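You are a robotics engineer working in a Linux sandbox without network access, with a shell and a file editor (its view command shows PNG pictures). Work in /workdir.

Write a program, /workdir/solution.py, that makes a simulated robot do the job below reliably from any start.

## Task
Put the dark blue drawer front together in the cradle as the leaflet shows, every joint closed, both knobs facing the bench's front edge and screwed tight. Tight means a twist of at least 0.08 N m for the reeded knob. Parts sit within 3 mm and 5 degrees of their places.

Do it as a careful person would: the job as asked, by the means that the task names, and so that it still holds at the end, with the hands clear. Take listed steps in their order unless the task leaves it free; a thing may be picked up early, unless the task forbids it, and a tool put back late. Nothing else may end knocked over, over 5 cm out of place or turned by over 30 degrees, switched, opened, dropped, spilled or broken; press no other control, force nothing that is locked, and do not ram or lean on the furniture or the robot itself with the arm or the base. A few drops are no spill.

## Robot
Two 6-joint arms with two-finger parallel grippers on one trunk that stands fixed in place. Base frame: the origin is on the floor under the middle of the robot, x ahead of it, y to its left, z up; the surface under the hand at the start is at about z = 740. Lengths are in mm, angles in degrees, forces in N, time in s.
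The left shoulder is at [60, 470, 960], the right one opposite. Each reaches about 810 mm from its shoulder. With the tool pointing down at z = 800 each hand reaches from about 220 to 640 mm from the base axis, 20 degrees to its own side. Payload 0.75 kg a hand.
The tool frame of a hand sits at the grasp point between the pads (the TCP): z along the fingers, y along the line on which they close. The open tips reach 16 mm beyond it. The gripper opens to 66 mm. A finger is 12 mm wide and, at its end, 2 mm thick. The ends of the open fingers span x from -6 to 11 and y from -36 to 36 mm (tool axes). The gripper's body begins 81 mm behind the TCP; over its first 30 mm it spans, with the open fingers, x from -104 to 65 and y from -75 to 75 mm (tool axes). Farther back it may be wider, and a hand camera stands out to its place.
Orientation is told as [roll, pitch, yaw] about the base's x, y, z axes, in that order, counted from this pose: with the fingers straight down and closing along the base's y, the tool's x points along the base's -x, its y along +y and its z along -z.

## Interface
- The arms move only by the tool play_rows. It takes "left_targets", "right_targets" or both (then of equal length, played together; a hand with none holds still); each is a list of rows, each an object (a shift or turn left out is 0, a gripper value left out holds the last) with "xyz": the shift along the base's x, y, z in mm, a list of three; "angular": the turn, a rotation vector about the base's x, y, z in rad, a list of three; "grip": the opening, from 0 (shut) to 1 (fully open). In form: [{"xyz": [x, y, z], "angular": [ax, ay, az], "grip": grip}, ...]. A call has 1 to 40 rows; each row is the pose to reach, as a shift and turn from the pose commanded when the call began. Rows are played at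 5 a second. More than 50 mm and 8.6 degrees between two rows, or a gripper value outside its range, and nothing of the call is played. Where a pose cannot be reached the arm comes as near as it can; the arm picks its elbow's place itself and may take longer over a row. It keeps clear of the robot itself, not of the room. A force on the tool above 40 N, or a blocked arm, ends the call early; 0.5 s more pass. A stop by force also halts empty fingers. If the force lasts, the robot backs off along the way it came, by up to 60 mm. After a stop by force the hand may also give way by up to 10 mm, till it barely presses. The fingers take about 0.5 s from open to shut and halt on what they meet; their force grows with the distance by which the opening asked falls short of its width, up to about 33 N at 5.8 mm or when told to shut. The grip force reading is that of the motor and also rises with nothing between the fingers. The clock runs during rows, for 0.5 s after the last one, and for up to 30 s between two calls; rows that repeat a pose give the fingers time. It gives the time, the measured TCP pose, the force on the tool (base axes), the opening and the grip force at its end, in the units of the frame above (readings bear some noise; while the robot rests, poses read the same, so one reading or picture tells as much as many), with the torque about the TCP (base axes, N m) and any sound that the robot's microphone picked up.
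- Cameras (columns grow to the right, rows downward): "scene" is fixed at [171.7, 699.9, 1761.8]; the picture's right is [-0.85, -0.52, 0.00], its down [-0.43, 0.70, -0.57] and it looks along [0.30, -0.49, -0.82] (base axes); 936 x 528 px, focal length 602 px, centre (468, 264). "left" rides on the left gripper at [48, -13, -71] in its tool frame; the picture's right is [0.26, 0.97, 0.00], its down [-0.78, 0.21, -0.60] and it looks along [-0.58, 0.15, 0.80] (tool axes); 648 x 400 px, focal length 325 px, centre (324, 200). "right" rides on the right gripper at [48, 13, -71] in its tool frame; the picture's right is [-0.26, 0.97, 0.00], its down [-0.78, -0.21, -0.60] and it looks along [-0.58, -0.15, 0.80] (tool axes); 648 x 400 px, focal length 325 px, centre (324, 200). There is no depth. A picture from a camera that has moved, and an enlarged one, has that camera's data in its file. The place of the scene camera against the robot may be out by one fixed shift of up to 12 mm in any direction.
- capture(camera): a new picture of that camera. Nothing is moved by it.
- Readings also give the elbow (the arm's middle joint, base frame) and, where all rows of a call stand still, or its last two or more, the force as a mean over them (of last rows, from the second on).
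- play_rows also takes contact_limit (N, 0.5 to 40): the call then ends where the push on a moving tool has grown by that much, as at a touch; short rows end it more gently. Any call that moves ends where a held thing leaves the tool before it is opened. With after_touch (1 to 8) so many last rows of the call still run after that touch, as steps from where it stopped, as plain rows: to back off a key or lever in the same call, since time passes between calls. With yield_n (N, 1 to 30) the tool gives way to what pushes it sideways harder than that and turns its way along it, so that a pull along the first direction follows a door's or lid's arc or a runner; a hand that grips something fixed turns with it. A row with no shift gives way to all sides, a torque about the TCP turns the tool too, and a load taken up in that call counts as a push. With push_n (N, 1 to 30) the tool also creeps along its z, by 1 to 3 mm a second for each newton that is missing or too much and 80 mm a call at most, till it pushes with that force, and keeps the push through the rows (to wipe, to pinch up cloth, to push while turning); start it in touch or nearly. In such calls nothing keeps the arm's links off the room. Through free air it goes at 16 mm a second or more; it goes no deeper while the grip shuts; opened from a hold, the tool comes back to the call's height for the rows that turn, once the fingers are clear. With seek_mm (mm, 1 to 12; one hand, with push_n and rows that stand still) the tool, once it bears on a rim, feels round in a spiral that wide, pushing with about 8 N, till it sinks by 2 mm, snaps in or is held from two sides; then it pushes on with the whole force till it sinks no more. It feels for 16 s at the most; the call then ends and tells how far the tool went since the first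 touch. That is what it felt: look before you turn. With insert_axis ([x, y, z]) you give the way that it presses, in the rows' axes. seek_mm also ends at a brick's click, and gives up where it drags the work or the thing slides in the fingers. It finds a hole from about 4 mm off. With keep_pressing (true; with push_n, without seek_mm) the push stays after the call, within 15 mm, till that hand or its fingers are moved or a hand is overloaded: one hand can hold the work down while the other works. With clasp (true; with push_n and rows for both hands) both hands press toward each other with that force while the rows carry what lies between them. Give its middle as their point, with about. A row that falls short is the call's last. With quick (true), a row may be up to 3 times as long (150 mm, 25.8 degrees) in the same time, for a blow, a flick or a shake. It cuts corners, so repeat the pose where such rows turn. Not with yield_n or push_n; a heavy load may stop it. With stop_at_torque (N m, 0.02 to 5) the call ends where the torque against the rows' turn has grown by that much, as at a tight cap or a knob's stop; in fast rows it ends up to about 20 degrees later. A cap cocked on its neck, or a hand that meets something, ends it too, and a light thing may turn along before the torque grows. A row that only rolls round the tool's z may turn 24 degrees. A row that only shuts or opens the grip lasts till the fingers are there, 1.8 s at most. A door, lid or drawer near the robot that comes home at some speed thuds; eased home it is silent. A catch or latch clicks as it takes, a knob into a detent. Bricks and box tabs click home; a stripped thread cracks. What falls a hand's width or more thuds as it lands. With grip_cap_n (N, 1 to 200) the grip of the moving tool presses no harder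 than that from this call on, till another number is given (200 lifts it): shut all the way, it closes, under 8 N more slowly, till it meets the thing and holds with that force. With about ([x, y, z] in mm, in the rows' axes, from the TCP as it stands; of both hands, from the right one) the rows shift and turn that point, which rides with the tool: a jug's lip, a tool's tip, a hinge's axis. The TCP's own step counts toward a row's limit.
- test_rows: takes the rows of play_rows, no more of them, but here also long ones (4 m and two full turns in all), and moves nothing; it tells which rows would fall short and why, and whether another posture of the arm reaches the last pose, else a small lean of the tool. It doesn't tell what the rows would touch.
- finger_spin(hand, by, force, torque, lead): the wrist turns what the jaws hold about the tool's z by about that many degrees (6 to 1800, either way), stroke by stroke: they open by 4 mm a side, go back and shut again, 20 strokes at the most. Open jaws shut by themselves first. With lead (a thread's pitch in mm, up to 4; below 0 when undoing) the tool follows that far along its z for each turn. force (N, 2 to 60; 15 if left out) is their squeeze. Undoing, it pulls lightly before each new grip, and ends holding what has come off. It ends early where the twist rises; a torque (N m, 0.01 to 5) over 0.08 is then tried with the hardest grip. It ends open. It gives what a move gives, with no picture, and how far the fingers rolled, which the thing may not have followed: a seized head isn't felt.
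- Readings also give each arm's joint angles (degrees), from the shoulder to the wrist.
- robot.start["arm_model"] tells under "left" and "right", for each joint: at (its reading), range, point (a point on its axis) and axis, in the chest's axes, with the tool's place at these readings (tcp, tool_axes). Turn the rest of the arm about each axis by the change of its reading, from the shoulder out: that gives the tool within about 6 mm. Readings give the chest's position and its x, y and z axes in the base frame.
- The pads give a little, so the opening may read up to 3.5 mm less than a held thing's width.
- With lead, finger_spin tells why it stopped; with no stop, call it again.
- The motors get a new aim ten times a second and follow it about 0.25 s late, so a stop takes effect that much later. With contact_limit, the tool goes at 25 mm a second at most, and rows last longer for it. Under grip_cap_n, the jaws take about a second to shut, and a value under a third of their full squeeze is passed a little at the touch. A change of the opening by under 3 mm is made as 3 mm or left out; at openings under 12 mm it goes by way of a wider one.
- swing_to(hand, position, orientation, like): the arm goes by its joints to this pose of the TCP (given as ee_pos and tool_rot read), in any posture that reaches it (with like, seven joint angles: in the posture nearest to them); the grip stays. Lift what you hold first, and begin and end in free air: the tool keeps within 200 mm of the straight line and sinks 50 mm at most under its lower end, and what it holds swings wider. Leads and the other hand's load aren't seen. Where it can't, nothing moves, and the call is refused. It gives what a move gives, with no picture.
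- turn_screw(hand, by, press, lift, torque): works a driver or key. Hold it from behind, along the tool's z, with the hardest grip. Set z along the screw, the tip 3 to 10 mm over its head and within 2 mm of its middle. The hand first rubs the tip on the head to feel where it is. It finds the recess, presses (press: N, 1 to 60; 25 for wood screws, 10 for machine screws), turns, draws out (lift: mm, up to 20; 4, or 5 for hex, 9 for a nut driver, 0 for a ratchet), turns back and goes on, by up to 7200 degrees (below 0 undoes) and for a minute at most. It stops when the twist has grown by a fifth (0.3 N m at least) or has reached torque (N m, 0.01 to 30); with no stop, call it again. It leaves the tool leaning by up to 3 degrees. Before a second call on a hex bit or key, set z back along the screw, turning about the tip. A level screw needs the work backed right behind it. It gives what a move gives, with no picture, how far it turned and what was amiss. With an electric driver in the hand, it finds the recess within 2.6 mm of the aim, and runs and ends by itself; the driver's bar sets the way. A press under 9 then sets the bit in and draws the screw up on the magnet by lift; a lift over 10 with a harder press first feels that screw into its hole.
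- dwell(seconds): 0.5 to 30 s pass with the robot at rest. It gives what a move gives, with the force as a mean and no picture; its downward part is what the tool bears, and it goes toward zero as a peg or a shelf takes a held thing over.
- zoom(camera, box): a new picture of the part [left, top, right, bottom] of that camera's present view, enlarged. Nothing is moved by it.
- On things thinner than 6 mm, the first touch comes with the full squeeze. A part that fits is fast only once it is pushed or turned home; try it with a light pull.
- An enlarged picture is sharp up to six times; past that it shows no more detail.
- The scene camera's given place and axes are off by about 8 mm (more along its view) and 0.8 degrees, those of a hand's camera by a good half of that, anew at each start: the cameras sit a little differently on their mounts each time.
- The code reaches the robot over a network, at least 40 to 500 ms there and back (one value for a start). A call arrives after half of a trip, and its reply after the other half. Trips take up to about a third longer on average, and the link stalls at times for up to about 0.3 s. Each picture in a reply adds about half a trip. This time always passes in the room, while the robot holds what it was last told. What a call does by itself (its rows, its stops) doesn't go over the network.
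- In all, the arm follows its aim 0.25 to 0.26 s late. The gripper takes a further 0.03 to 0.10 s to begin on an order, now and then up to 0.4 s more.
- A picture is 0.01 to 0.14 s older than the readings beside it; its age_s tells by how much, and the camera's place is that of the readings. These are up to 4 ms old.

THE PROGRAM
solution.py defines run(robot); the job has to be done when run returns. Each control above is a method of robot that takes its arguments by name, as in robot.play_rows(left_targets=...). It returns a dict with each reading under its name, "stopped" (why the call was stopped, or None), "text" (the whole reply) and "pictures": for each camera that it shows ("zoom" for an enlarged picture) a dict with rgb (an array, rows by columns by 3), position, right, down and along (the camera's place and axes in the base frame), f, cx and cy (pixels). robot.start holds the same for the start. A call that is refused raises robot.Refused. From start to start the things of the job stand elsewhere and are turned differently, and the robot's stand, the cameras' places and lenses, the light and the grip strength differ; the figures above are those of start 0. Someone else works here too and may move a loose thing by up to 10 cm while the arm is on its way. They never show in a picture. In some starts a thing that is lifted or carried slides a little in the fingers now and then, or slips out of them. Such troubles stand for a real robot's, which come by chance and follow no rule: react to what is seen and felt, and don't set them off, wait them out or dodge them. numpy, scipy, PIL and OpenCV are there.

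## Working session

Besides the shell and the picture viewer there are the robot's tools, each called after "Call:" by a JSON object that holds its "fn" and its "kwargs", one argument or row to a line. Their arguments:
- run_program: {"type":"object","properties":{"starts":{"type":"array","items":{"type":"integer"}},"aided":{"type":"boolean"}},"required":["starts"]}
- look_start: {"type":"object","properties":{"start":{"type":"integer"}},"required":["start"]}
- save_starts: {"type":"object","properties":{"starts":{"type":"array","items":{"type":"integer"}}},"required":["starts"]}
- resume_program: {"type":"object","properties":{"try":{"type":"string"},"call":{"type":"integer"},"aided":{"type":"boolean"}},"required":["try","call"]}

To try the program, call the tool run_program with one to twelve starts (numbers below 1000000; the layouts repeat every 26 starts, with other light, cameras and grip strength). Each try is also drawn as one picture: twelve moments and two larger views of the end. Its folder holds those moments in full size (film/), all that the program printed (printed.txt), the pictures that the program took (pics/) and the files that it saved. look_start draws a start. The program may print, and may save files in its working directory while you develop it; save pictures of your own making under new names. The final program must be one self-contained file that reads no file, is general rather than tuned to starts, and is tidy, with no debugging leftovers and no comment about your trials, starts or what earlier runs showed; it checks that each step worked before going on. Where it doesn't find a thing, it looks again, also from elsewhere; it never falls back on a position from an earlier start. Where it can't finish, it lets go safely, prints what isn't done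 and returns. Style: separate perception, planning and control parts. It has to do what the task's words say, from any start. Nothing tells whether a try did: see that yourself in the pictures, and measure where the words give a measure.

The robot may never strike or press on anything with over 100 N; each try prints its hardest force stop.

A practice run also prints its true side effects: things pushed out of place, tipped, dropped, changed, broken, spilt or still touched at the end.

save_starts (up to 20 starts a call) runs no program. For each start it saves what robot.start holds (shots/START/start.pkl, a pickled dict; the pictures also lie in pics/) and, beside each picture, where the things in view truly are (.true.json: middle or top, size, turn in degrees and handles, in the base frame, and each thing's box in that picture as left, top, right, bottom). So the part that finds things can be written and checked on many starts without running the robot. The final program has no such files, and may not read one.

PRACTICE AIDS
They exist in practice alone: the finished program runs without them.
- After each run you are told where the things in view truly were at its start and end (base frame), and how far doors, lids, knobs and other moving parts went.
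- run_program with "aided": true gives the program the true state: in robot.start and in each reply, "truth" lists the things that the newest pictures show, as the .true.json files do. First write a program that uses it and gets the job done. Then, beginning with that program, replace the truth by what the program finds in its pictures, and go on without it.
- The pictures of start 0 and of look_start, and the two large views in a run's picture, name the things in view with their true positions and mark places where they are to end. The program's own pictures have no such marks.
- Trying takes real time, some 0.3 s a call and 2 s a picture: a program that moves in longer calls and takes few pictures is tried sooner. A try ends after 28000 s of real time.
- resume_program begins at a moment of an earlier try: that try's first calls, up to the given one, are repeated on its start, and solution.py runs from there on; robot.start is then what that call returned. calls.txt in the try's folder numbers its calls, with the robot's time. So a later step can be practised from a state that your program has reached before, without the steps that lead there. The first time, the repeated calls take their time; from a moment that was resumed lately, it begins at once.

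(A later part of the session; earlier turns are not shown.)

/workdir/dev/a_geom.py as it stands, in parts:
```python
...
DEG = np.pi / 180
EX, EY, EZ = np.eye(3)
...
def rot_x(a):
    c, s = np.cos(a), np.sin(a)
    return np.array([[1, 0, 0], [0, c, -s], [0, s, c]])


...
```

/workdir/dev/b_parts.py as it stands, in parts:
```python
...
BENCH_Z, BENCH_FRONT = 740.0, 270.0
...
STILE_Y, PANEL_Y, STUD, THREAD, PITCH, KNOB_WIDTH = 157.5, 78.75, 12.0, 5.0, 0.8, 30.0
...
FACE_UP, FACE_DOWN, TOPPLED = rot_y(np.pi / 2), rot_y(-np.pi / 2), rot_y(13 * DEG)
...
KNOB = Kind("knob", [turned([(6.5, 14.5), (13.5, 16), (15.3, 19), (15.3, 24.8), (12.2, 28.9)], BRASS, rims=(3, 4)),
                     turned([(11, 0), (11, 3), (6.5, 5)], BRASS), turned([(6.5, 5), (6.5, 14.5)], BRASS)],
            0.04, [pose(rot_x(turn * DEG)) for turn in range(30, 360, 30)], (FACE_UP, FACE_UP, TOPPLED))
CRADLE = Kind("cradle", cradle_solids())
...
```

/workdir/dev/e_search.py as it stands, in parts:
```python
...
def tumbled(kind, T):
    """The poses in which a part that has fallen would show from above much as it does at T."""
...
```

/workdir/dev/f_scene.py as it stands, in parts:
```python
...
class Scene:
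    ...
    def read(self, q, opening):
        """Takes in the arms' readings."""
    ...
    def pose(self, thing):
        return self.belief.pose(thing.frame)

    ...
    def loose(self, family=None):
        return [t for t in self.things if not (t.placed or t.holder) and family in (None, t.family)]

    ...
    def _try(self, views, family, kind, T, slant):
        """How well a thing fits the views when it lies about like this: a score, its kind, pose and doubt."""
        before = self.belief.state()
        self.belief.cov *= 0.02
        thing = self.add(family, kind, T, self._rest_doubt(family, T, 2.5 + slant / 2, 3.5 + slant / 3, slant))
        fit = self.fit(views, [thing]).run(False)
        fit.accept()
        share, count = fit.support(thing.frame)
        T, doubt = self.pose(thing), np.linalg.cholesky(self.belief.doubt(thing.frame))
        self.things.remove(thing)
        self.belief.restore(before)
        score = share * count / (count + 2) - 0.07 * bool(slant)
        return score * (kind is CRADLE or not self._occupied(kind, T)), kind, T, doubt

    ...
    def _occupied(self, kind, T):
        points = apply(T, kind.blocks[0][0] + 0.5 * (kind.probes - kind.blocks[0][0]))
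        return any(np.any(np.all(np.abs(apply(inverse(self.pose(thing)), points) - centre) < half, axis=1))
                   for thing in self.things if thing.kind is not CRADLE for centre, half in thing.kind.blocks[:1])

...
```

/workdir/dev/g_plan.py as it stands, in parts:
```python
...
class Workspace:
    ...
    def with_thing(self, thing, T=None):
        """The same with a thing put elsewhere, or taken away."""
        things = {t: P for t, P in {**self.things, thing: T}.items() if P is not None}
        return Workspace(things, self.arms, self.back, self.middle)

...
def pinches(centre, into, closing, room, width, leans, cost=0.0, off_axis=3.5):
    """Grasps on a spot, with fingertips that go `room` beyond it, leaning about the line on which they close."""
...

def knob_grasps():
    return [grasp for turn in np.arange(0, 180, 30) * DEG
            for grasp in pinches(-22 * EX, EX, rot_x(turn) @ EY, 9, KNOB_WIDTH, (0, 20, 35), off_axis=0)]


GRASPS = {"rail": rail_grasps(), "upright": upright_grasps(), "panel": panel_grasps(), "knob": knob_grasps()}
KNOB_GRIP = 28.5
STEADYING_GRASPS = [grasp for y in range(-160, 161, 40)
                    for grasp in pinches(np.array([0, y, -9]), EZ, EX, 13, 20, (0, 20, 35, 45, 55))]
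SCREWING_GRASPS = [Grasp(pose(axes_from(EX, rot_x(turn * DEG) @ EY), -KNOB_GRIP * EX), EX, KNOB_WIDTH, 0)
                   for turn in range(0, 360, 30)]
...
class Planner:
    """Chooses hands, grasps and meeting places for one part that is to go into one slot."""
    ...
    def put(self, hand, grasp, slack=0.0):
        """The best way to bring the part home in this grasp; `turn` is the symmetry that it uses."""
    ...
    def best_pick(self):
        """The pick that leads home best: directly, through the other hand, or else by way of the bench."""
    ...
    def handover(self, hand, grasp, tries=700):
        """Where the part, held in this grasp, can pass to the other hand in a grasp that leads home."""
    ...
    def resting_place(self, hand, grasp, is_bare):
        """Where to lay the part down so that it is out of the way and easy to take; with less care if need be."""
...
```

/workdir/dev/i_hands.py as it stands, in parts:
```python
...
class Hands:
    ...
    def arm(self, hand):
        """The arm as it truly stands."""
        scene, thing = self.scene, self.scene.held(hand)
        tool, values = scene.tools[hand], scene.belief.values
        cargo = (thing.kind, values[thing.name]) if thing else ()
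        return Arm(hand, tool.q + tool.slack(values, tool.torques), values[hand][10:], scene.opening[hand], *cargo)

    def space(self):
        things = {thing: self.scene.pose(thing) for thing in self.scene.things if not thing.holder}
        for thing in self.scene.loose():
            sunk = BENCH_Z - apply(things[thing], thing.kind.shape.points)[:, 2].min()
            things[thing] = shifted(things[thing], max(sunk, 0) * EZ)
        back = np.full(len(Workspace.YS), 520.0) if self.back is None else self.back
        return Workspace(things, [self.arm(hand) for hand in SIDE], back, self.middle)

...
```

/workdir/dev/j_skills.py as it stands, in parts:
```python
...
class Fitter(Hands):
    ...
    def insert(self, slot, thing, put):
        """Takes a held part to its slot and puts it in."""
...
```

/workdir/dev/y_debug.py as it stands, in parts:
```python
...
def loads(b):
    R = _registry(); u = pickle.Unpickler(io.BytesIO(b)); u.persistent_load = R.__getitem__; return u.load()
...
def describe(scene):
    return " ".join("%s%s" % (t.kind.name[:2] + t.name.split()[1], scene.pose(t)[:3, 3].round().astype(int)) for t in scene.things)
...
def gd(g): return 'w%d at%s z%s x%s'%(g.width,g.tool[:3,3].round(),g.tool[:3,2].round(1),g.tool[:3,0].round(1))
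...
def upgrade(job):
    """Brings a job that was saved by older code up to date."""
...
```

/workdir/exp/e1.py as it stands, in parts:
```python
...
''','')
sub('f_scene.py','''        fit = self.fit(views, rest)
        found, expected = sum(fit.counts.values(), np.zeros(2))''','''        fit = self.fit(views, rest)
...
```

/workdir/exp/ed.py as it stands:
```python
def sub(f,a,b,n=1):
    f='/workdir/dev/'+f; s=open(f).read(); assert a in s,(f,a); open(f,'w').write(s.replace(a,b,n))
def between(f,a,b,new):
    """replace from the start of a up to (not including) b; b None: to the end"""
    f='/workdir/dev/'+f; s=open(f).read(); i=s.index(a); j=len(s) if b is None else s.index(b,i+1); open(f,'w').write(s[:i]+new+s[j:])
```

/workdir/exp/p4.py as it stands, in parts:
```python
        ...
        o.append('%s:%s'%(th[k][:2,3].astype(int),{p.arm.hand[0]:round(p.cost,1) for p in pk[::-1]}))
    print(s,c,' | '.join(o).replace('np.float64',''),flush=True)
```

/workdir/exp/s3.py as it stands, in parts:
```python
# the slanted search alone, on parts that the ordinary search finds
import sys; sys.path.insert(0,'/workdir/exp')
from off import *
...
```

```bash
cd /workdir; cat > /tmp/e.py <<'EOF'
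import sys; sys.path.insert(0,'/workdir/exp')
from ed import *
between('g_plan.py','def knob_grasps():','GRASPS = {','''def knob_grasps():
    """Grasps on the rim of the cap: from its top, from the side of the foot, and across a knob that has toppled."""
    grasps = pinches(-22 * EX, -EZ, EY, 9, KNOB_WIDTH, (0, 15, 30), 1, 0)
    for closing in (rot_x(turn * DEG) @ EY for turn in range(0, 180, 30)):
        grasps += pinches(-22 * EX, EX, closing, 9, KNOB_WIDTH, (0, 20, 35, 43), 0, 0)
        grasps += pinches(-21 * EX, -EX, closing, 6, KNOB_WIDTH, (0, 20, 35), 0.5, 0)
    return grasps


''')
sub('f_scene.py','''        return score * (kind is CRADLE or not self._occupied(kind, T)), kind, T, doubt''','''        possible = T[0, 3] > BENCH_FRONT - 12 and (kind is CRADLE or not self._occupied(kind, T))
        return score * possible, kind, T, doubt''')
EOF
python3 /tmp/e.py; ls runs/020_start7/state* | tail -5; cat > exp/k3.py <<'EOF'
# planning for tumbled knobs
import sys; sys.path.insert(0,'/workdir/exp')
from off import *
job=upgrade(loads(open(glob.glob('runs/020_start7/state0392*')[0] if glob.glob('runs/020_start7/state0392*') else sorted(glob.glob('runs/020_start7/state03*'))[-2],'rb').read()))
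S=job.scene; print(describe(S)); t=[k for k in S.loose('knob')][0]; slot=job.steps[-1][int(sys.argv[1])]
for xy in ((339,533),(420,400),(340,60),(400,-300),(580,-250))[::1]:
  for name,T in zip(['down']+list(range(0,360,30)),tumbled(KNOB,pose(FACE_UP,(*xy,740)))):
    if name in (30,60,120,150,210,240,300,330) and xy!=(420,400): continue
    sp=job.space().with_thing(t,T); t0=time.time(); P=Planner(sp,t,slot); o=P.best_pick(); s='%s %s: '%(xy,name)
    if o:
        g=o.grasp.squared or o.grasp; s+='%s %s c%.1f '%(o.arm.hand,gd(g),o.cost)
        if P.put(o.arm.hand,g,4*DEG): s+='PUT'
        elif (m:=P.handover(o.arm.hand,g)): s+='PASS %s %.1f'%(gd(m.grasp),m.cost)
        else:
            r=P.resting_place(o.arm.hand,g,job.is_bare); s+='LAY %s'%(r and (r.pose[:3,3].round(),r.pose[2,0].round(1),round(r.cost,1)),)
    print(s,'%.0fs'%(time.time()-t0),flush=True)
EOF
python3 exp/k3.py 0 | sed 's/np.float64//g'
```

```text
runs/020_start7/state0468_t769.40.pkl
runs/020_start7/state0503_t833.10.pkl
runs/020_start7/state0538_t897.70.pkl
runs/020_start7/state0573_t962.30.pkl
runs/020_start7/state0576_t972.80.pkl
pa8[514 -43 846] st12[ 514 -123  847] ra17[515  36 920] ra19[514  35 774] pa22[512 114 847] mu25[513  34 847] st31[513 192 848] cr35[515  35 740] kn39[ 413 -414  740] kn46[383 533 740]
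(339, 533) down: left w30 at[-10.  -2.  -3.] z[-0.9  0.2  0.3] x[0.3 0.5 0.8] c6.6 LAY None 5s
(339, 533) 0: left w30 at[-22.  -0.   7.] z[ 0.  0. -1.] x[-1.  0.  0.] c7.0 LAY (array([335.,  31., 751.]), (-0.2), (8.1)) 6s
(339, 533) 90:  1s
(339, 533) 180: left w30 at[-28.  -0.   6.] z[ 0.7  0.  -0.7] x[0.7 0.  0.7] c6.6 LAY (array([493., 336., 740.]), (-1.0), (1.5)) 1s
(339, 533) 270:  1s
(420, 400) down: left w30 at[-11.  -0.  -0.] z[-1.  0.  0.] x[0. 0. 1.] c6.6 LAY None 5s
(420, 400) 0: left w30 at[-22.  -0.   7.] z[ 0.  0. -1.] x[-1.  0.  0.] c7.0 LAY (array([324., 102., 751.]), (-0.2), (8.1)) 6s
(420, 400) 30: left w30 at[-28.  -0.   6.] z[ 0.7  0.  -0.7] x[-0.7  0.  -0.7] c6.9 LAY (array([339., 327., 740.]), (-1.0), (1.7)) 2s
(420, 400) 60: left w30 at[-28.  -0.   6.] z[ 0.7  0.  -0.7] x[-0.7  0.  -0.7] c6.5 LAY (array([390., 349., 740.]), (-1.0), (1.7)) 2s
(420, 400) 90: left w30 at[-28.  -0.   6.] z[ 0.7  0.  -0.7] x[-0.7  0.  -0.7] c6.5 LAY (array([355., 301., 740.]), (-1.0), (1.7)) 1s
(420, 400) 120: left w30 at[-24.  -0.   8.] z[ 0.3  0.  -1. ] x[1.  0.  0.3] c7.1 LAY (array([349., 584., 751.]), (-0.2), (3.9)) 6s
(420, 400) 150: left w30 at[-28.  -0.   6.] z[ 0.7  0.  -0.7] x[0.7 0.  0.7] c6.8 LAY (array([381., 244., 740.]), (-1.0), (1.4)) 1s
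(420, 400) 180: left w30 at[-28.  -0.   6.] z[ 0.7  0.  -0.7] x[0.7 0.  0.7] c6.9 LAY (array([357., 245., 740.]), (-1.0), (1.4)) 1s
(420, 400) 210: left w30 at[-28.  -0.   6.] z[ 0.7  0.  -0.7] x[0.7 0.  0.7] c6.6 LAY (array([452., 332., 740.]), (-1.0), (1.5)) 2s
(420, 400) 240: left w30 at[-28.  -0.   6.] z[ 0.7  0.  -0.7] x[-0.7  0.  -0.7] c6.5 LAY (array([351., 168., 740.]), (-1.0), (1.5)) 2s
(420, 400) 270: left w30 at[-28.  -0.   6.] z[ 0.7  0.  -0.7] x[-0.7  0.  -0.7] c6.8 LAY (array([452., 354., 740.]), (-1.0), (1.8)) 2s
(420, 400) 300: left w30 at[-29.  -0.   5.] z[ 0.8  0.  -0.6] x[-0.6  0.  -0.8] c6.7 LAY (array([375., 333., 740.]), (-1.0), (1.2)) 1s
(420, 400) 330: left w30 at[-22.  -0.   7.] z[ 0.  0. -1.] x[-1.  0.  0.] c7.0 LAY (array([333.,  85., 751.]), (-0.2), (8.1)) 5s
(340, 60) down: right w30 at[-10.  -4.   0.] z[-0.9  0.3 -0. ] x[-0.3 -0.9  0. ] c3.0 PASS w30 at[-30.  -0.  -3.] z[0.9 0.  0.3] x[ 0.3  0.  -0.9] 0.5 2s
(340, 60) 0: left w30 at[-24.  -0.   8.] z[ 0.3  0.  -1. ] x[-1.   0.  -0.3] c7.1 LAY (array([330.,  63., 751.]), (-0.2), (8.1)) 6s
(340, 60) 90: right w30 at[-28.  -0.   6.] z[ 0.7  0.  -0.7] x[-0.7  0.  -0.7] c6.9 LAY (array([355., -21., 740.]), (-1.0), (1.7)) 2s
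(340, 60) 180: left w30 at[-22.  -0.   7.] z[ 0.  0. -1.] x[1. 0. 0.] c7.0 LAY (array([300.,  22., 751.]), (-0.2), (8.1)) 5s
(340, 60) 270: left w30 at[-29.  -0.   5.] z[ 0.8  0.  -0.6] x[-0.6  0.  -0.8] c6.7 LAY (array([388.,  26., 740.]), (-1.0), (1.2)) 1s
(400, -300) down: right w30 at[-11.  -0.  -0.] z[-1.  0.  0.] x[ 0. -1.  0.] c2.6 PASS w30 at[-30.  -0.   3.] z[ 0.9  0.  -0.3] x[0.3 0.  0.9] 0.6 2s
(400, -300) 0: right w30 at[-22.  -0.   7.] z[ 0.  0. -1.] x[-1.  0.  0.] c7.0 LAY (array([346., -43., 751.]), (-0.2), (8.2)) 3s
(400, -300) 90: right w30 at[-28.  -0.   6.] z[ 0.7  0.  -0.7] x[-0.7  0.  -0.7] c6.5 LAY (array([345.,  27., 740.]), (-1.0), (1.7)) 1s
(400, -300) 180: right w30 at[-28.  -0.   6.] z[ 0.7  0.  -0.7] x[0.7 0.  0.7] c6.9 LAY (array([331., 111., 740.]), (-1.0), (1.8)) 1s
(400, -300) 270: right w30 at[-28.  -0.   6.] z[ 0.7  0.  -0.7] x[-0.7  0.  -0.7] c6.5 LAY (array([320., -13., 740.]), (-1.0), (2.4)) 1s
(580, -250) down: right w30 at[-10.  -4.   0.] z[-0.9  0.3 -0. ] x[ 0.3  0.9 -0. ] c3.1 PASS w30 at[-30.  -0.   3.] z[ 0.9  0.  -0.3] x[0.3 0.  0.9] 0.5 2s
(580, -250) 0: right w30 at[-29.  -0.   5.] z[ 0.8  0.  -0.6] x[-0.6  0.  -0.8] c7.4 LAY (array([390., -36., 740.]), (-1.0), (1.2)) 1s
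(580, -250) 90: right w30 at[-28.  -0.   6.] z[ 0.7  0.  -0.7] x[-0.7  0.  -0.7] c6.9 LAY (array([380.,  60., 740.]), (-1.0), (1.8)) 1s
(580, -250) 180: right w30 at[-22.  -0.   7.] z[ 0.  0. -1.] x[1. 0. 0.] c7.4 LAY (array([313., -50., 751.]), (-0.2), (8.2)) 3s
(580, -250) 270: right w30 at[-20.  -0.   8.] z[-0.3  0.  -1. ] x[ 1.   0.  -0.3] c7.5 LAY (array([337., -86., 751.]), (-0.2), (8.2)) 5s
```

```bash
cd /workdir && ls && wc -l dev/*.py && cat b.sh && cat dev/g_plan.py
```

```text
b.sh
br.sh
dev
dev_018
dev_019
dev_020
exp
lg.sh
mont.py
pics
reg.sh
runs
shots
solution.py
start0
   264 dev/a_geom.py
   126 dev/b_parts.py
   180 dev/c_edges.py
   299 dev/d_belief.py
   161 dev/e_search.py
   423 dev/f_scene.py
   601 dev/g_plan.py
   147 dev/h_drive.py
   246 dev/i_hands.py
   381 dev/j_skills.py
   190 dev/k_job.py
   182 dev/y_debug.py
     8 dev/z_run.py
  3208 total
#!/bin/bash
cat "$@" > /workdir/solution.py


# ======================================================================================
# Planning: keeping clear of things
# ======================================================================================

USUAL_LOW = np.array([-160, -95, 30, -163, 18, -165]) * DEG
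USUAL_HIGH = np.array([160, 62, 165, 163, 108, 165]) * DEG
STRETCH = np.array([6, 6, 3, 6, 6, 6]) * DEG
AT_WORK, IN_TRANSIT = np.array([7.0, 0.4, -1.0, 0.0]), np.array([25.0, 18.0, 15.0, 55.0])
RANDOM = np.random.default_rng(0)


def strain(q):
    """A cost that grows from 0 to 1 for each joint that nears an end of its usual range."""
    return (np.clip(1 - np.minimum(q - USUAL_LOW, USUAL_HIGH - q) / (22 * DEG), 0, 1) ** 2).sum()


def block_distances(points, blocks):
    """The distance of each point from the nearest of some blocks (axes, centres and half sizes)."""
    axes, centres, halves = blocks
    beyond = np.abs((points - centres[:, None]) @ axes) - halves[:, None]
    outside = np.maximum(beyond, 0)
    return (np.sqrt(np.einsum("bpk,bpk->bp", outside, outside)) + np.minimum(beyond.max(2), 0)).min(0)


def stacked(placed):
    """The blocks of some (pose, blocks) pairs as three arrays."""
    rows = [(T[:3, :3], apply(T, centre), half) for T, blocks in placed for centre, half in blocks]
    return [np.array(column) for column in zip(*rows)]


class Arm:
    """An arm at true joint angles q, with its opening and the kind of thing that it holds at `hold`."""

    LINKS = np.array([(1 - t, t, 0) for t in (0.4, 0.6, 0.8, 1)] + [(0, 1 - t, t) for t in (0.17, 0.33, 0.5, 0.67, 0.83)])
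    LINK_RADIUS = 48.0

    def __init__(self, hand, q, shift, opening, kind=None, hold=None):
        self.hand, self.q, self.shift, self.opening, self.kind, self.hold = hand, q, shift, opening, kind, hold
        self.posture = Posture(hand, q)
        self.tool = shifted(self.posture.tool, shift)

    def at(self, q):
        return Arm(self.hand, q, self.shift, self.opening, self.kind, self.hold)

    def reaching(self, tool, slack=0.0):
        """The arm with its tool at this pose, or None if that is out of its usual range."""
        q = joint_angles(self.hand, shifted(tool, -self.shift))
        if q is None or (q < USUAL_LOW - slack).any() or (q > USUAL_HIGH + slack).any():
            return None
        return self.at(q)

    def holding(self, opening, kind=None, hold=None):
        return Arm(self.hand, self.q, self.shift, opening, kind, hold)

    def balls(self):
        """Centres and radii that cover the links, the hand, the fingers and the load, and where these start."""
        joints = np.array([self.posture.shoulder, self.posture.elbow, self.posture.wrist]) + self.shift
        spheres = HAND_SPHERES[self.hand]
        local = [spheres[:, :3]] + [probes + side * self.opening / 2 * EY for side, probes in FINGER_PROBES.items()]
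        centres = np.vstack([self.LINKS @ joints, apply(self.tool, np.vstack(local))])
        starts = [0, len(self.LINKS) + len(spheres), len(centres)]
        centres = np.vstack([centres, apply(self.tool @ self.hold, self.kind.probes) if self.kind else [1e4 * EZ]])
        radii = np.zeros(len(centres))
        radii[:starts[1]] = np.r_[np.full(len(self.LINKS), self.LINK_RADIUS), spheres[:, 3]]
        return centres, radii, starts

    def from_itself(self):
        """How far the hand's outer parts and the load are from the arm's own links."""
        centres, radii, starts = self.balls
        links, outer = len(self.LINKS), np.r_[starts[1] - 4:starts[1], starts[2]:len(centres)]
        return (cdist(centres[outer], centres[:links - 1]).min(1) - radii[outer]).min() - self.LINK_RADIUS

    def from_arm(self, arm):
        """The distance of each of this arm's balls from another arm and its load."""
        centres, radii, starts = arm.balls
        distances = (cdist(self.balls[0], centres[:starts[2]]) - np.maximum(radii[:starts[2]], 4)).min(1)
        distances[:self.balls[2][1]] -= 6
        if arm.kind:
            distances = np.minimum(distances, block_distances(self.balls[0], stacked([(arm.tool @ arm.hold, arm.kind.blocks)])))
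        return distances


class Workspace:
    """What the arms must keep clear of: the bench, the things, each other and whatever stands behind the things."""

    YS = np.arange(-1000.0, 1001, 20)
    FIXED = [PLATFORM, (np.array([BENCH_FRONT + 500, 0, BENCH_Z - 50]), np.array([500, 1500, 50]))]
    LEVERS = np.array([750, 750, 550, 330, 350, 200])

    def __init__(self, things, arms, back, middle):
        """things maps each thing that isn't held to its pose; back is the x of the free space's end for each y."""
        self.things, self.arms, self.back, self.middle = things, arms, back, middle
        self.blocks = stacked([(np.eye(4), self.FIXED)] + [(T, thing.kind.blocks) for thing, T in things.items()])

    def with_thing(self, thing, T=None):
        """The same with a thing put elsewhere, or taken away."""
        things = {t: P for t, P in {**self.things, thing: T}.items() if P is not None}
        return Workspace(things, self.arms, self.back, self.middle)

    def with_arms(self, *arms):
        return Workspace(self.things, arms, self.back, self.middle)

    def clearance(self, arm):
        """The free distance round an arm's body, its fingers and its load, and how far over the bench the load is."""
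        centres, radii, starts = arm.balls
        x, y, z = centres.T
        free = np.minimum(block_distances(centres, self.blocks), 760 - np.abs(y - self.middle))
        free = np.minimum(free, np.maximum(0.9 * (np.interp(y, self.YS, self.back) - x) + 0.45 * (z - BENCH_Z), z - 1030))
        for near in self.arms:
            if near.hand != arm.hand:
                free = np.minimum(free, arm.from_arm(near))
        clear = np.minimum.reduceat(free - radii, starts)
        clear[0] = min(clear[0], arm.from_itself() + 10)
        return np.r_[clear, x[starts[2]:].mean() - BENCH_FRONT if arm.kind else np.inf]

    def along(self, arm, tools, need, slack=0.0):
        """The arm at each of some tool poses and its least clearance; None if one is out of reach or too tight."""
        arms = []
        for tool in tools:
            arms.append(arm.reaching(tool, slack))
            if arms[-1] is None or np.abs(arms[-1].q - arms[0].q).max() > 2:
                return None
        least = np.full(4, np.inf)
        for step in arms:
            least = np.minimum(least, self.clearance(step))
            if (least < need).any():
                return None
        return arms, least

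    def stroke(self, arm):
        """The angles of the last joint between which the hand can roll freely, in the clockwise order."""
        ends, need = [], min(18, self.clearance(arm)[0] - 1)
        for step in np.array([-1, 1]) * SIDE[arm.hand] * 6 * DEG:
            q = arm.q
            while abs(q[5] + step) < 168 * DEG and self.clearance(arm.at(q + step * np.eye(6)[5]))[0] > need:
                q = q + step * np.eye(6)[5]
            ends.append(q[5])
        return ends

    def _share_free(self, arm, start, end, need):
        """The share of a straight move of the joints that is free."""
        length, done, safe = np.abs(end - start) @ self.LEVERS + 1e-6, 0.0, 0.0
        while True:
            spare = (self.clearance(arm.at(start + done * (end - start))) - need).min()
            if spare < 0:
                return safe
            if done == 1:
                return 1.0
            safe, done = done, min(1.0, done + max(1.5 * spare, 20) / length)

    def route(self, arm, goal):
        """Joint angles that lead the arm to the goal by free straight moves, or None."""
        need = np.minimum(IN_TRANSIT, np.minimum(self.clearance(arm), self.clearance(arm.at(goal))) - 2)
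        if self._share_free(arm, arm.q, goal, need) == 1:
            return [goal]
        trees = [[[arm.q]], [[goal]]]
        for count in range(600):
            width = min(0.15 + count / 150, 1) * np.array([0.6, 0.6, 0.6, 1.2, 0.7, 1.5])
            target = arm.q + RANDOM.random() * (goal - arm.q) + width * (RANDOM.normal(size=6) - (0, 0.6, 0.3, 0, 0, 0))
            target, paths = np.clip(target, USUAL_LOW, USUAL_HIGH), {}
            for k in (count % 2, 1 - count % 2):
                path = min(trees[k], key=lambda nodes: np.abs(nodes[-1] - target) @ self.LEVERS)
                share = self._share_free(arm, path[-1], target, need)
                if share < 1:
                    share *= 0.8
                target = path[-1] + share * (target - path[-1])
                paths[k] = path + [target]
                if share > 0.05:
                    trees[k].append(paths[k])
            if share == 1:
                return self._shortened(arm, paths[0] + paths[1][-2::-1], need)[1:]
        return None

    def _shortened(self, arm, path, need):
        for _ in range(4):
            k = 1
            while k < len(path) - 1:
                before, after = path[k - 1], path[k + 1]
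                eased = (path[k] + (before + after) / 2) / 2
                if self._share_free(arm, before, after, need) == 1:
                    del path[k]
                    continue
                if self._share_free(arm, before, eased, need) == self._share_free(arm, eased, after, need) == 1:
                    path[k] = eased
                k += 1
        return path


# ======================================================================================
# Planning: grasps
# ======================================================================================


class Grasp:
    """A way to hold a part: the tool's pose in the part's axes, the way in, the part's width there and a cost."""

    squared = None

    def __init__(self, tool, into, width, cost, planned=True):
        self.tool, self.hold, self.into, self.width, self.cost = tool, inverse(tool), into, width, cost
        self.opening, self.planned = min(width + 18, FULL_OPENING), planned

    @property
    def swivels(self):
        """Whether this is a hold on a panel's stud, round which the panel turns easily."""
        return self.width < 6

    def measured(self, hold):
        """The same grasp with the part where it truly sits in the hand."""
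        return Grasp(inverse(hold), self.into, self.width, self.cost, False)

    def turned(self, turn):
        """The grasp that a turn of the part's axes makes of this one."""
        return Grasp(turn @ self.tool, turn[:3, :3] @ self.into, self.width, self.cost, self.planned)

    def askew(self, angle):
        """This grasp with the pads at an angle to the part; as they shut, it becomes the grasp `squared`."""
        spot = self.tool @ pose(None, (3.5, 0, 8))
        grasp = self.turned(spot @ pose(rot_x(angle)) @ inverse(spot))
        grasp.squared, grasp.cost = self, self.cost + 1 + 4 * abs(angle)
        return grasp

    def approach(self, T):
        """The tool's poses on a part at T, and on the way out from there; a level way out soon bends up."""
        way = -T[:3, :3] @ unit(self.into + self.tool[:3, 2])
        level = abs(way[2]) < 0.15 and self.width < 45
        return [shifted(T @ self.tool, by) for by in (0, 20 * way, 22 * way + 45 * EZ if level else 48 * way)]


def pinches(centre, into, closing, room, width, leans, cost=0.0, off_axis=3.5):
    """Grasps on a spot, with fingertips that go `room` beyond it, leaning about the line on which they close."""
    grasps = []
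    for flip, lean in itertools.product((-1, 1), {sign * lean * DEG for lean in leans for sign in (-1, 1)}):
        R = rotation(lean * closing) @ axes_from(into, flip * closing)
        beyond = min((room - 5 * abs(np.sin(lean))) / np.cos(lean), 14)
        grasps.append(Grasp(pose(R, centre - R @ (off_axis, 0, 16 - beyond)), into, width, cost + 0.8 * lean ** 2))
    return grasps


def rail_grasps():
    grasps = []
    for s, y in itertools.product((-1, 1), (0, -28, 28)):
        grasps += pinches(np.array([0, y, s * 9]), -s * EZ, EX, 13, 20, (0, 15, 30, 45), abs(y) / 50)
        grasps += pinches(y * EY, -s * EX, EZ, 7.5, 45, (0, 20, 35), abs(y) / 50)
    return grasps


def upright_grasps():
    grasps = []
    for s in (-1, 1):
        for z in (0, -18, 18):
            grasps += pinches(z * EZ, -s * EX, EY, 7.5, 45, (0, 15, 27, 40), abs(z) / 100)
        grasps += pinches(s * 30 * EZ, -s * EZ, EX, 12, 20, (0, 20, 40, 55, 70))
    return grasps


def panel_grasps():
    grasps = []
    for turn in np.arange(0, 180, 22.5) * DEG:
        grasps += pinches(-11.4 * EX, EX, rot_x(turn) @ EY, 6.4, 5, (0, 15, 28, 40, 47))
    for s in (-1, 1):
        grasps += pinches(s * 43 * EZ, -s * EZ, EX, 12, 8, (0, 20, 35, 50))
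    return grasps


def knob_grasps():
    """Grasps on the rim of the cap: from its top, from the side of the foot, and across a knob that has toppled."""
    grasps = pinches(-22 * EX, -EZ, EY, 9, KNOB_WIDTH, (0, 15, 30), 1, 0)
    for closing in (rot_x(turn * DEG) @ EY for turn in range(0, 180, 30)):
        grasps += pinches(-22 * EX, EX, closing, 9, KNOB_WIDTH, (0, 20, 35, 43), 0, 0)
        grasps += pinches(-21 * EX, -EX, closing, 6, KNOB_WIDTH, (0, 20, 35), 0.5, 0)
    return grasps


GRASPS = {"rail": rail_grasps(), "upright": upright_grasps(), "panel": panel_grasps(), "knob": knob_grasps()}
KNOB_GRIP = 28.5
STEADYING_GRASPS = [grasp for y in range(-160, 161, 40)
                    for grasp in pinches(np.array([0, y, -9]), EZ, EX, 13, 20, (0, 20, 35, 45, 55))]
SCREWING_GRASPS = [Grasp(pose(axes_from(EX, rot_x(turn * DEG) @ EY), -KNOB_GRIP * EX), EX, KNOB_WIDTH, 0)
                   for turn in range(0, 360, 30)]


# ======================================================================================
# Planning: how a part gets to its place
# ======================================================================================


class Slot:
    """A place of the finished front: a pose on another slot's part, reached by going along `way`.

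    On its way the part goes into something at each of its entries: a distance from home, with the direction
    in which the fit is close there. The parts in the slots `guides` lead it, a push takes it as far as `stop`,
    and a knob is then started on its thread by way of `rolls`.
    """

    def __init__(self, title, kind, base, offset, entries, guides=(), way=-EZ, stop=0.0):
        self.title, self.kind, self.base, self.offset, self.way = title, kind, base, offset, way
        self.entries, self.depth, self.guides, self.stop = entries, max(entries, default=0), guides, stop
< truncated lines 334-372 >
...RAIL_HEIGHT + UPRIGHT_HEIGHT) / 2, {TENON: EX, TENON - GROOVE: EY}
    cradle = Slot("cradle", CRADLE, None, None, {})
    rail = Slot("bottom rail", RAIL, cradle, pose(None, (PLATE + RAIL_HEIGHT / 2) * EZ), {22: EX})
    stiles = [Slot(hand + " stile", STILE, rail, pose(rot_z(np.pi * (s < 0)), (0, -s * STILE_Y, height)), mortise)
              for hand, s in SIDE.items()]
    muntin = Slot("muntin", MUNTIN, rail, pose(None, height * EZ), mortise)
    panels = [Slot(hand + " panel", PANEL, rail, pose(None, (0, -s * PANEL_Y, height)), {129: EY, 109: EX}, [stile, muntin])
              for (hand, s), stile in zip(SIDE.items(), stiles)]
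    top = Slot("top rail", RAIL, rail, shifted(HALF_TURN_X, 2 * height * EZ), mortise, stiles + [muntin])
    knobs = [Slot(hand + " knob", KNOB, panel, pose(None, -4 * EX), {STUD: EZ}, way=EX, stop=THREAD - 1)
             for hand, panel in zip(SIDE, panels)]
    return [[cradle], [rail], stiles, [muntin], panels, [top], knobs]


class Option:
    """A way to do something with one hand, and what it costs."""

    def __init__(self, cost, arm, grasp, **details):
        self.cost, self.arm, self.grasp = cost, arm, grasp
        self.__dict__.update(details)


def cheapest(options):
    return min((option for option in options if option), key=lambda option: option.cost, default=None)


def effort(arms, clear):
    """The cost of some postures and of their least clearance."""
    return max(strain(arm.q) for arm in arms) + 1.5 * np.exp(-(clear[0] - AT_WORK[0]) / 12)


class Planner:
    """Chooses hands, grasps and meeting places for one part that is to go into one slot."""

    def __init__(self, space, thing, slot=None, avoid=()):
        self.space, self.arms = space.with_arms(*avoid).with_thing(thing), {arm.hand: arm for arm in space.arms}
        self.thing, self.slot, self.grasps, self.start = thing, slot, GRASPS[thing.family], space.things.get(thing)

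    def reach(self, hand, grasp, T, slack=0.0):
        """Going in to the part at T with open fingers, or out again. Fingers that have held it are clear of it."""
        arm, tools = self.arms[hand].holding(grasp.opening), grasp.approach(T)
        if not arm.reaching(tools[0], slack):
            return None
        going = (self.space.with_thing(self.thing, T) if grasp.planned else self.space).along(arm, tools, AT_WORK, slack)
        return going and Option(grasp.cost + effort(*going), going[0][-1], grasp, at=going[0][0])

    def pick(self, hand, grasp, T, slack=0.0):
        """Taking the part from where it rests at T."""
        option = self.reach(hand, grasp, T, slack)
        lifting = option and self.space.along(option.at.holding(grasp.width, self.thing.kind, grasp.hold),
                                              [shifted(T @ grasp.tool, 45 * EZ)], AT_WORK, slack)
        if not lifting:
            return None
        option.cost += max(strain(lifting[0][0].q) - strain(option.at.q), 0)
        return option

    def put(self, hand, grasp, slack=0.0):
        """The best way to bring the part home in this grasp; `turn` is the symmetry that it uses."""
        slot, options = self.slot, []
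        if slot.kind is KNOB and grasp.tool[0, 2] < np.cos(28 * DEG):
            return None
        arm, base = self.arms[hand].holding(grasp.width, slot.kind, grasp.hold), self.space.things[slot.base.thing]
        poses = [slot.offset, slot.staging(), slot.raised(slot.depth / 2), slot.raised(slot.depth + 12)]
        poses += [slot.offset @ pose(rot_x(roll)) for roll in slot.rolls]
        for turn in slot.kind.symmetries:
            going = self.space.along(arm, [base @ T @ turn @ grasp.tool for T in poses], AT_WORK - (0, 0, np.inf, 0), slack)
            leaving = going and self.reach(hand, grasp, base @ poses[-1 if slot.kind is KNOB else 0] @ turn, slack)
            if leaving:
                options.append(Option(max(effort(*going), leaving.cost - grasp.cost), going[0][1], grasp, turn=turn))
        return cheapest(options)

    def puts(self):
        options = [self.put(hand, grasp) for hand in SIDE for grasp in self.grasps] if self.slot else []
        return {(option.arm.hand, option.grasp): option for option in options if option}

    def picks(self, stretching=True):
        """The ways to take the part from where it is, cheapest first; stretched or askew if there are no others."""
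        options = [self.pick(hand, grasp, self.start) for hand in SIDE for grasp in self.grasps]
        if stretching and not any(options):
            options = [self.pick(hand, grasp.askew(angle * DEG), self.start, STRETCH)
                       for hand in SIDE for grasp in self.grasps for angle in (0, -7, 7, -14, 14)]
        return sorted(filter(None, options), key=lambda option: option.cost)

    def direct(self, picks):
        """The best of some picks after which the same hand can put the part home."""
        return cheapest(Option(pick.cost + self.puts[key].cost, pick.arm, pick.grasp) for pick in picks
                        if (key := (pick.arm.hand, pick.grasp.squared or pick.grasp)) in self.puts)

    def best_pick(self):
        """The pick that leads home best: directly, through the other hand, or else by way of the bench."""
        picks = self.picks()
        options = [self.direct(picks)]
        if not options[0] or options[0].cost > 2:
            for hand in SIDE:
                for pick in [pick for pick in picks if pick.arm.hand == hand][:8]:
                    meeting = self.handover(hand, pick.grasp.squared or pick.grasp, 150)
                    if meeting:
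                        options.append(Option(1.5 + pick.cost + meeting.cost, pick.arm, pick.grasp))
        return cheapest(options) or cheapest(Option(pick.cost + 6, pick.arm, pick.grasp) for pick in picks)

    def handover(self, hand, grasp, tries=700):
        """Where the part, held in this grasp, can pass to the other hand in a grasp that leads home."""
        takers = [put for (taker, _), put in self.puts.items() if taker != hand and not put.grasp.swivels
                  and self._compatible(hand, grasp, put.grasp)]
        takers = sorted(takers, key=lambda put: put.cost + put.grasp.cost)[:10]
        giver, taker, meetings = self.arms[hand].holding(grasp.width, self.thing.kind, grasp.hold), self.arms[other(hand)], []
        for _ in range(tries * bool(takers)):
            R = axes_from(RANDOM.normal((0.3, 0.7 * SIDE[hand], -0.5), 0.4), RANDOM.normal(size=3))
            T = pose(R @ grasp.hold[:3, :3], RANDOM.uniform((335, -110, 860), (470, 110, 1060)))
            first = giver.reaching(T @ grasp.tool)
            for put in takers if first else ():
                second = taker.reaching(T @ put.grasp.tool)
                if second:
                    cost = put.cost + put.grasp.cost + strain(first.q) + strain(second.q) + (T[2, 3] - 860) / 400
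                    meetings.append(Option(cost, first, put.grasp, pose=T))
        for meeting in sorted(meetings, key=lambda option: option.cost)[:60]:
            T, taking = meeting.pose, meeting.grasp
            if (self.space.clearance(meeting.arm) < IN_TRANSIT + 5).any():
                continue
            coming = self.space.with_arms(meeting.arm).along(taker.holding(taking.opening), taking.approach(T), AT_WORK + (3, 4, 0, 0))
            holder = coming and coming[0][0].holding(taking.width)
            if coming and self.space.with_arms(holder).along(giver.holding(grasp.opening), grasp.approach(T), AT_WORK):
                return meeting
        return None

    def _compatible(self, hand, grasp, taking):
        """Whether two hands can be on the part in these grasps at once."""
        def points(hand, grasp):
            tips = [probes + side * grasp.opening / 2 * EY for side, probes in FINGER_PROBES.items()]
            balls = np.vstack([HAND_SPHERES[hand] + (0, 0, 0, 7)] + [np.c_[tip, np.full(len(tip), 7)] for tip in tips])
            return apply(grasp.tool, balls[:, :3]), balls[:, 3]

        (a, ra), (b, rb) = points(hand, grasp), points(other(hand), taking)
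        return (cdist(a, b) - ra[:, None] - rb).min() > 3

    def regrasp(self):
        """A hold on the part, which stands in its slot, in which it can be brought home."""
        options = []
        for (hand, _), put in self.puts.items():
            option = self.reach(hand, put.grasp.turned(put.turn), self.start, 4 * DEG)
            options.append(option and Option(option.cost + put.cost, option.arm, option.grasp))
        return cheapest(options)

    def resting_place(self, hand, grasp, is_bare):
        """Where to lay the part down so that it is out of the way and easy to take; with less care if need be."""
        kind, options = self.thing.kind, []
        others = [column[len(Workspace.FIXED):] for column in self.space.blocks]
        for count in range(24000):
            careless = count > 14000
            if careless and options or sum(option.cost < 1.6 + len(options) / 40 for option in options) >= 4:
                break
            attitude = kind.rests[count % len(kind.rests)]
            place = RANDOM.uniform((BENCH_FRONT + 25, -560, 0), (640, 560, 8 * careless))
            T = pose(rot_z(RANDOM.uniform(-np.pi, np.pi)) @ attitude,
                     place + (0, self.space.middle, BENCH_Z - (kind.shape.points @ attitude[2]).min()))
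            points = apply(T, kind.probes)
            if not is_bare(points) or block_distances(points, others).min() < (8 if careless else 22):
                continue
            down = self.pick(hand, grasp, T, 8 * DEG * careless)
            if down:
                picks = (self.pick(*key, T) for key in self.puts or itertools.product(SIDE, self.grasps))
                onward = (self.direct if self.slot else cheapest)(filter(None, picks))
                cost = down.cost + (onward.cost if onward else 7) + abs(place[1]) / 800
                options.append(Option(cost, down.arm, grasp, pose=T))
        return cheapest(options)


def rail_hold(space, rail, hand, y, avoid=()):
    """How a hand can take hold of the top rail of the front, near a given y."""
    planner = Planner(space, rail, None, avoid)
    options = [option for grasp in STEADYING_GRASPS if (option := planner.reach(hand, grasp, planner.start))]
    for option in options:
        option.cost += abs(option.at.tool[1, 3] - y) / 150
    return cheapest(options)


def screwing(space, slot, rail, cradle):
    """How to screw a slot's knob tight: an option for the hand that turns it, and one for the other on the top rail."""
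    panel = slot.base.nominal(cradle)
    planner, turners = Planner(space.with_thing(slot.base.thing, panel), slot.thing), []
    for hand, grasp in itertools.product(SIDE, SCREWING_GRASPS):
        option = planner.reach(hand, grasp, panel @ slot.raised(THREAD / 2), 8 * DEG)
        if option:
            start, end = planner.space.stroke(option.at)
            option.cost += 3 - abs(end - start) + 0.3 * abs(option.at.q[5] - (start + end) / 2)
            option.sweep = [option.at.at(np.r_[option.at.q[:5], roll]) for roll in np.linspace(start, end, 7)]
            turners.append(option)
    plans = []
    for turner in filter(None, (cheapest(option for option in turners if option.arm.hand == hand) for hand in SIDE)):
        holder = rail_hold(space, rail, other(turner.arm.hand), turner.at.tool[1, 3] + 30, turner.sweep + [turner.arm])
        plans.append((turner.cost + (holder.cost if holder else 6), turner, holder))
    return min(plans, key=lambda plan: plan[0])[1:] if plans else (None, None)


def built(space, slots, cradle):
    """The workspace as it will be when some more slots are filled."""
    for slot in slots:
        if not slot.thing:
            space = space.with_thing(Thing(slot.title, slot.family, slot.kind), slot.nominal(cradle))
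    return space


def shut_in(space, thing, slots, cradle):
    """Whether a loose part lies where some slots are, or would be hard to take once they are filled."""
    T = space.things[thing]
    places = stacked([(shifted(slot.nominal(cradle), lift * EZ), slot.kind.blocks) for slot in slots for lift in (0, 30)])
    if block_distances(apply(T, thing.kind.probes), places).min() < 8:
        return True
    later = cheapest(Planner(built(space, slots, cradle), thing).picks(stretching=False))
    if later and later.cost < 1.5:
        return False
    now = cheapest(Planner(space, thing).picks())
    return bool(now) and (not later or later.cost > now.cost + 0.5)


def obstacles(space, thing):
    """The loose parts without which a part could be taken."""
    T = space.things[thing]
    return [part for part, there in space.things.items() if part is not thing and not part.placed
            and gap(there, T)[0] < 320 and Planner(space.with_thing(part), thing).picks()]


def viewpoint(space, arm, mount, points, hidden, facing=None, across=None, nearest=130, suits=None):
    """A posture from which the arm's camera sees some points.

    hidden(arm, eye) tells the share of them that is hidden. The camera stands within 50 degrees of the
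    direction `facing`, and rather at a right angle to the direction `across`; `suits` can rule directions out.
    """
    centre, options = points.mean(0), []
    aim = rot_x(-12 * DEG)
    for _ in range(2500):
        direction, distance = unit(RANDOM.normal(size=3)), nearest * RANDOM.uniform(1, 1.8) ** 2
        direction[2] = abs(direction[2])
        if facing is not None:
            direction = unit(facing + 0.75 * direction)
        camera = pose(axes_from(-direction, RANDOM.normal(size=3)) @ aim, centre + distance * direction)
        there = (not suits or suits(direction)) and arm.reaching(camera @ inverse(mount))
        if there:
            cost = distance / 200 + strain(there.q) + np.abs(there.q - arm.q) @ Workspace.LEVERS / 2500
            cost += direction[2] ** 2 + (0 if across is None else 1.5 * (direction @ across) ** 2)
            options.append(Option(cost, there, None, eye=camera[:3, 3]))
    best = None
    for option in sorted(options, key=lambda option: option.cost):
        if best and option.cost > best.cost:
            break
        if (space.clearance(option.arm) > IN_TRANSIT + 3).all():
            option.cost += 4 * hidden(option.arm, option.eye)
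            best = cheapest([best, option])
    return best and best.arm


def free_depth(things, leaflet):
    """For each y of Workspace.YS: up to which x the bench is free, judged by the leaflet and by what lies before it."""
    def aside(points, margin):
        return np.maximum(np.abs(Workspace.YS[:, None] - points[:, 1]) - margin, 0)

    points = np.vstack([apply(T, thing.kind.probes) for thing, T in things.items()])
    used = np.maximum((points[:, 0] + 15 - 0.5 * aside(points, 60)).max(1), np.median(points[:, 0]) + 60)
    if len(leaflet) < 200:
        return used
    return np.clip((leaflet[:, 0] - 15 + 0.8 * aside(leaflet, 40)).min(1), used, 800)
```

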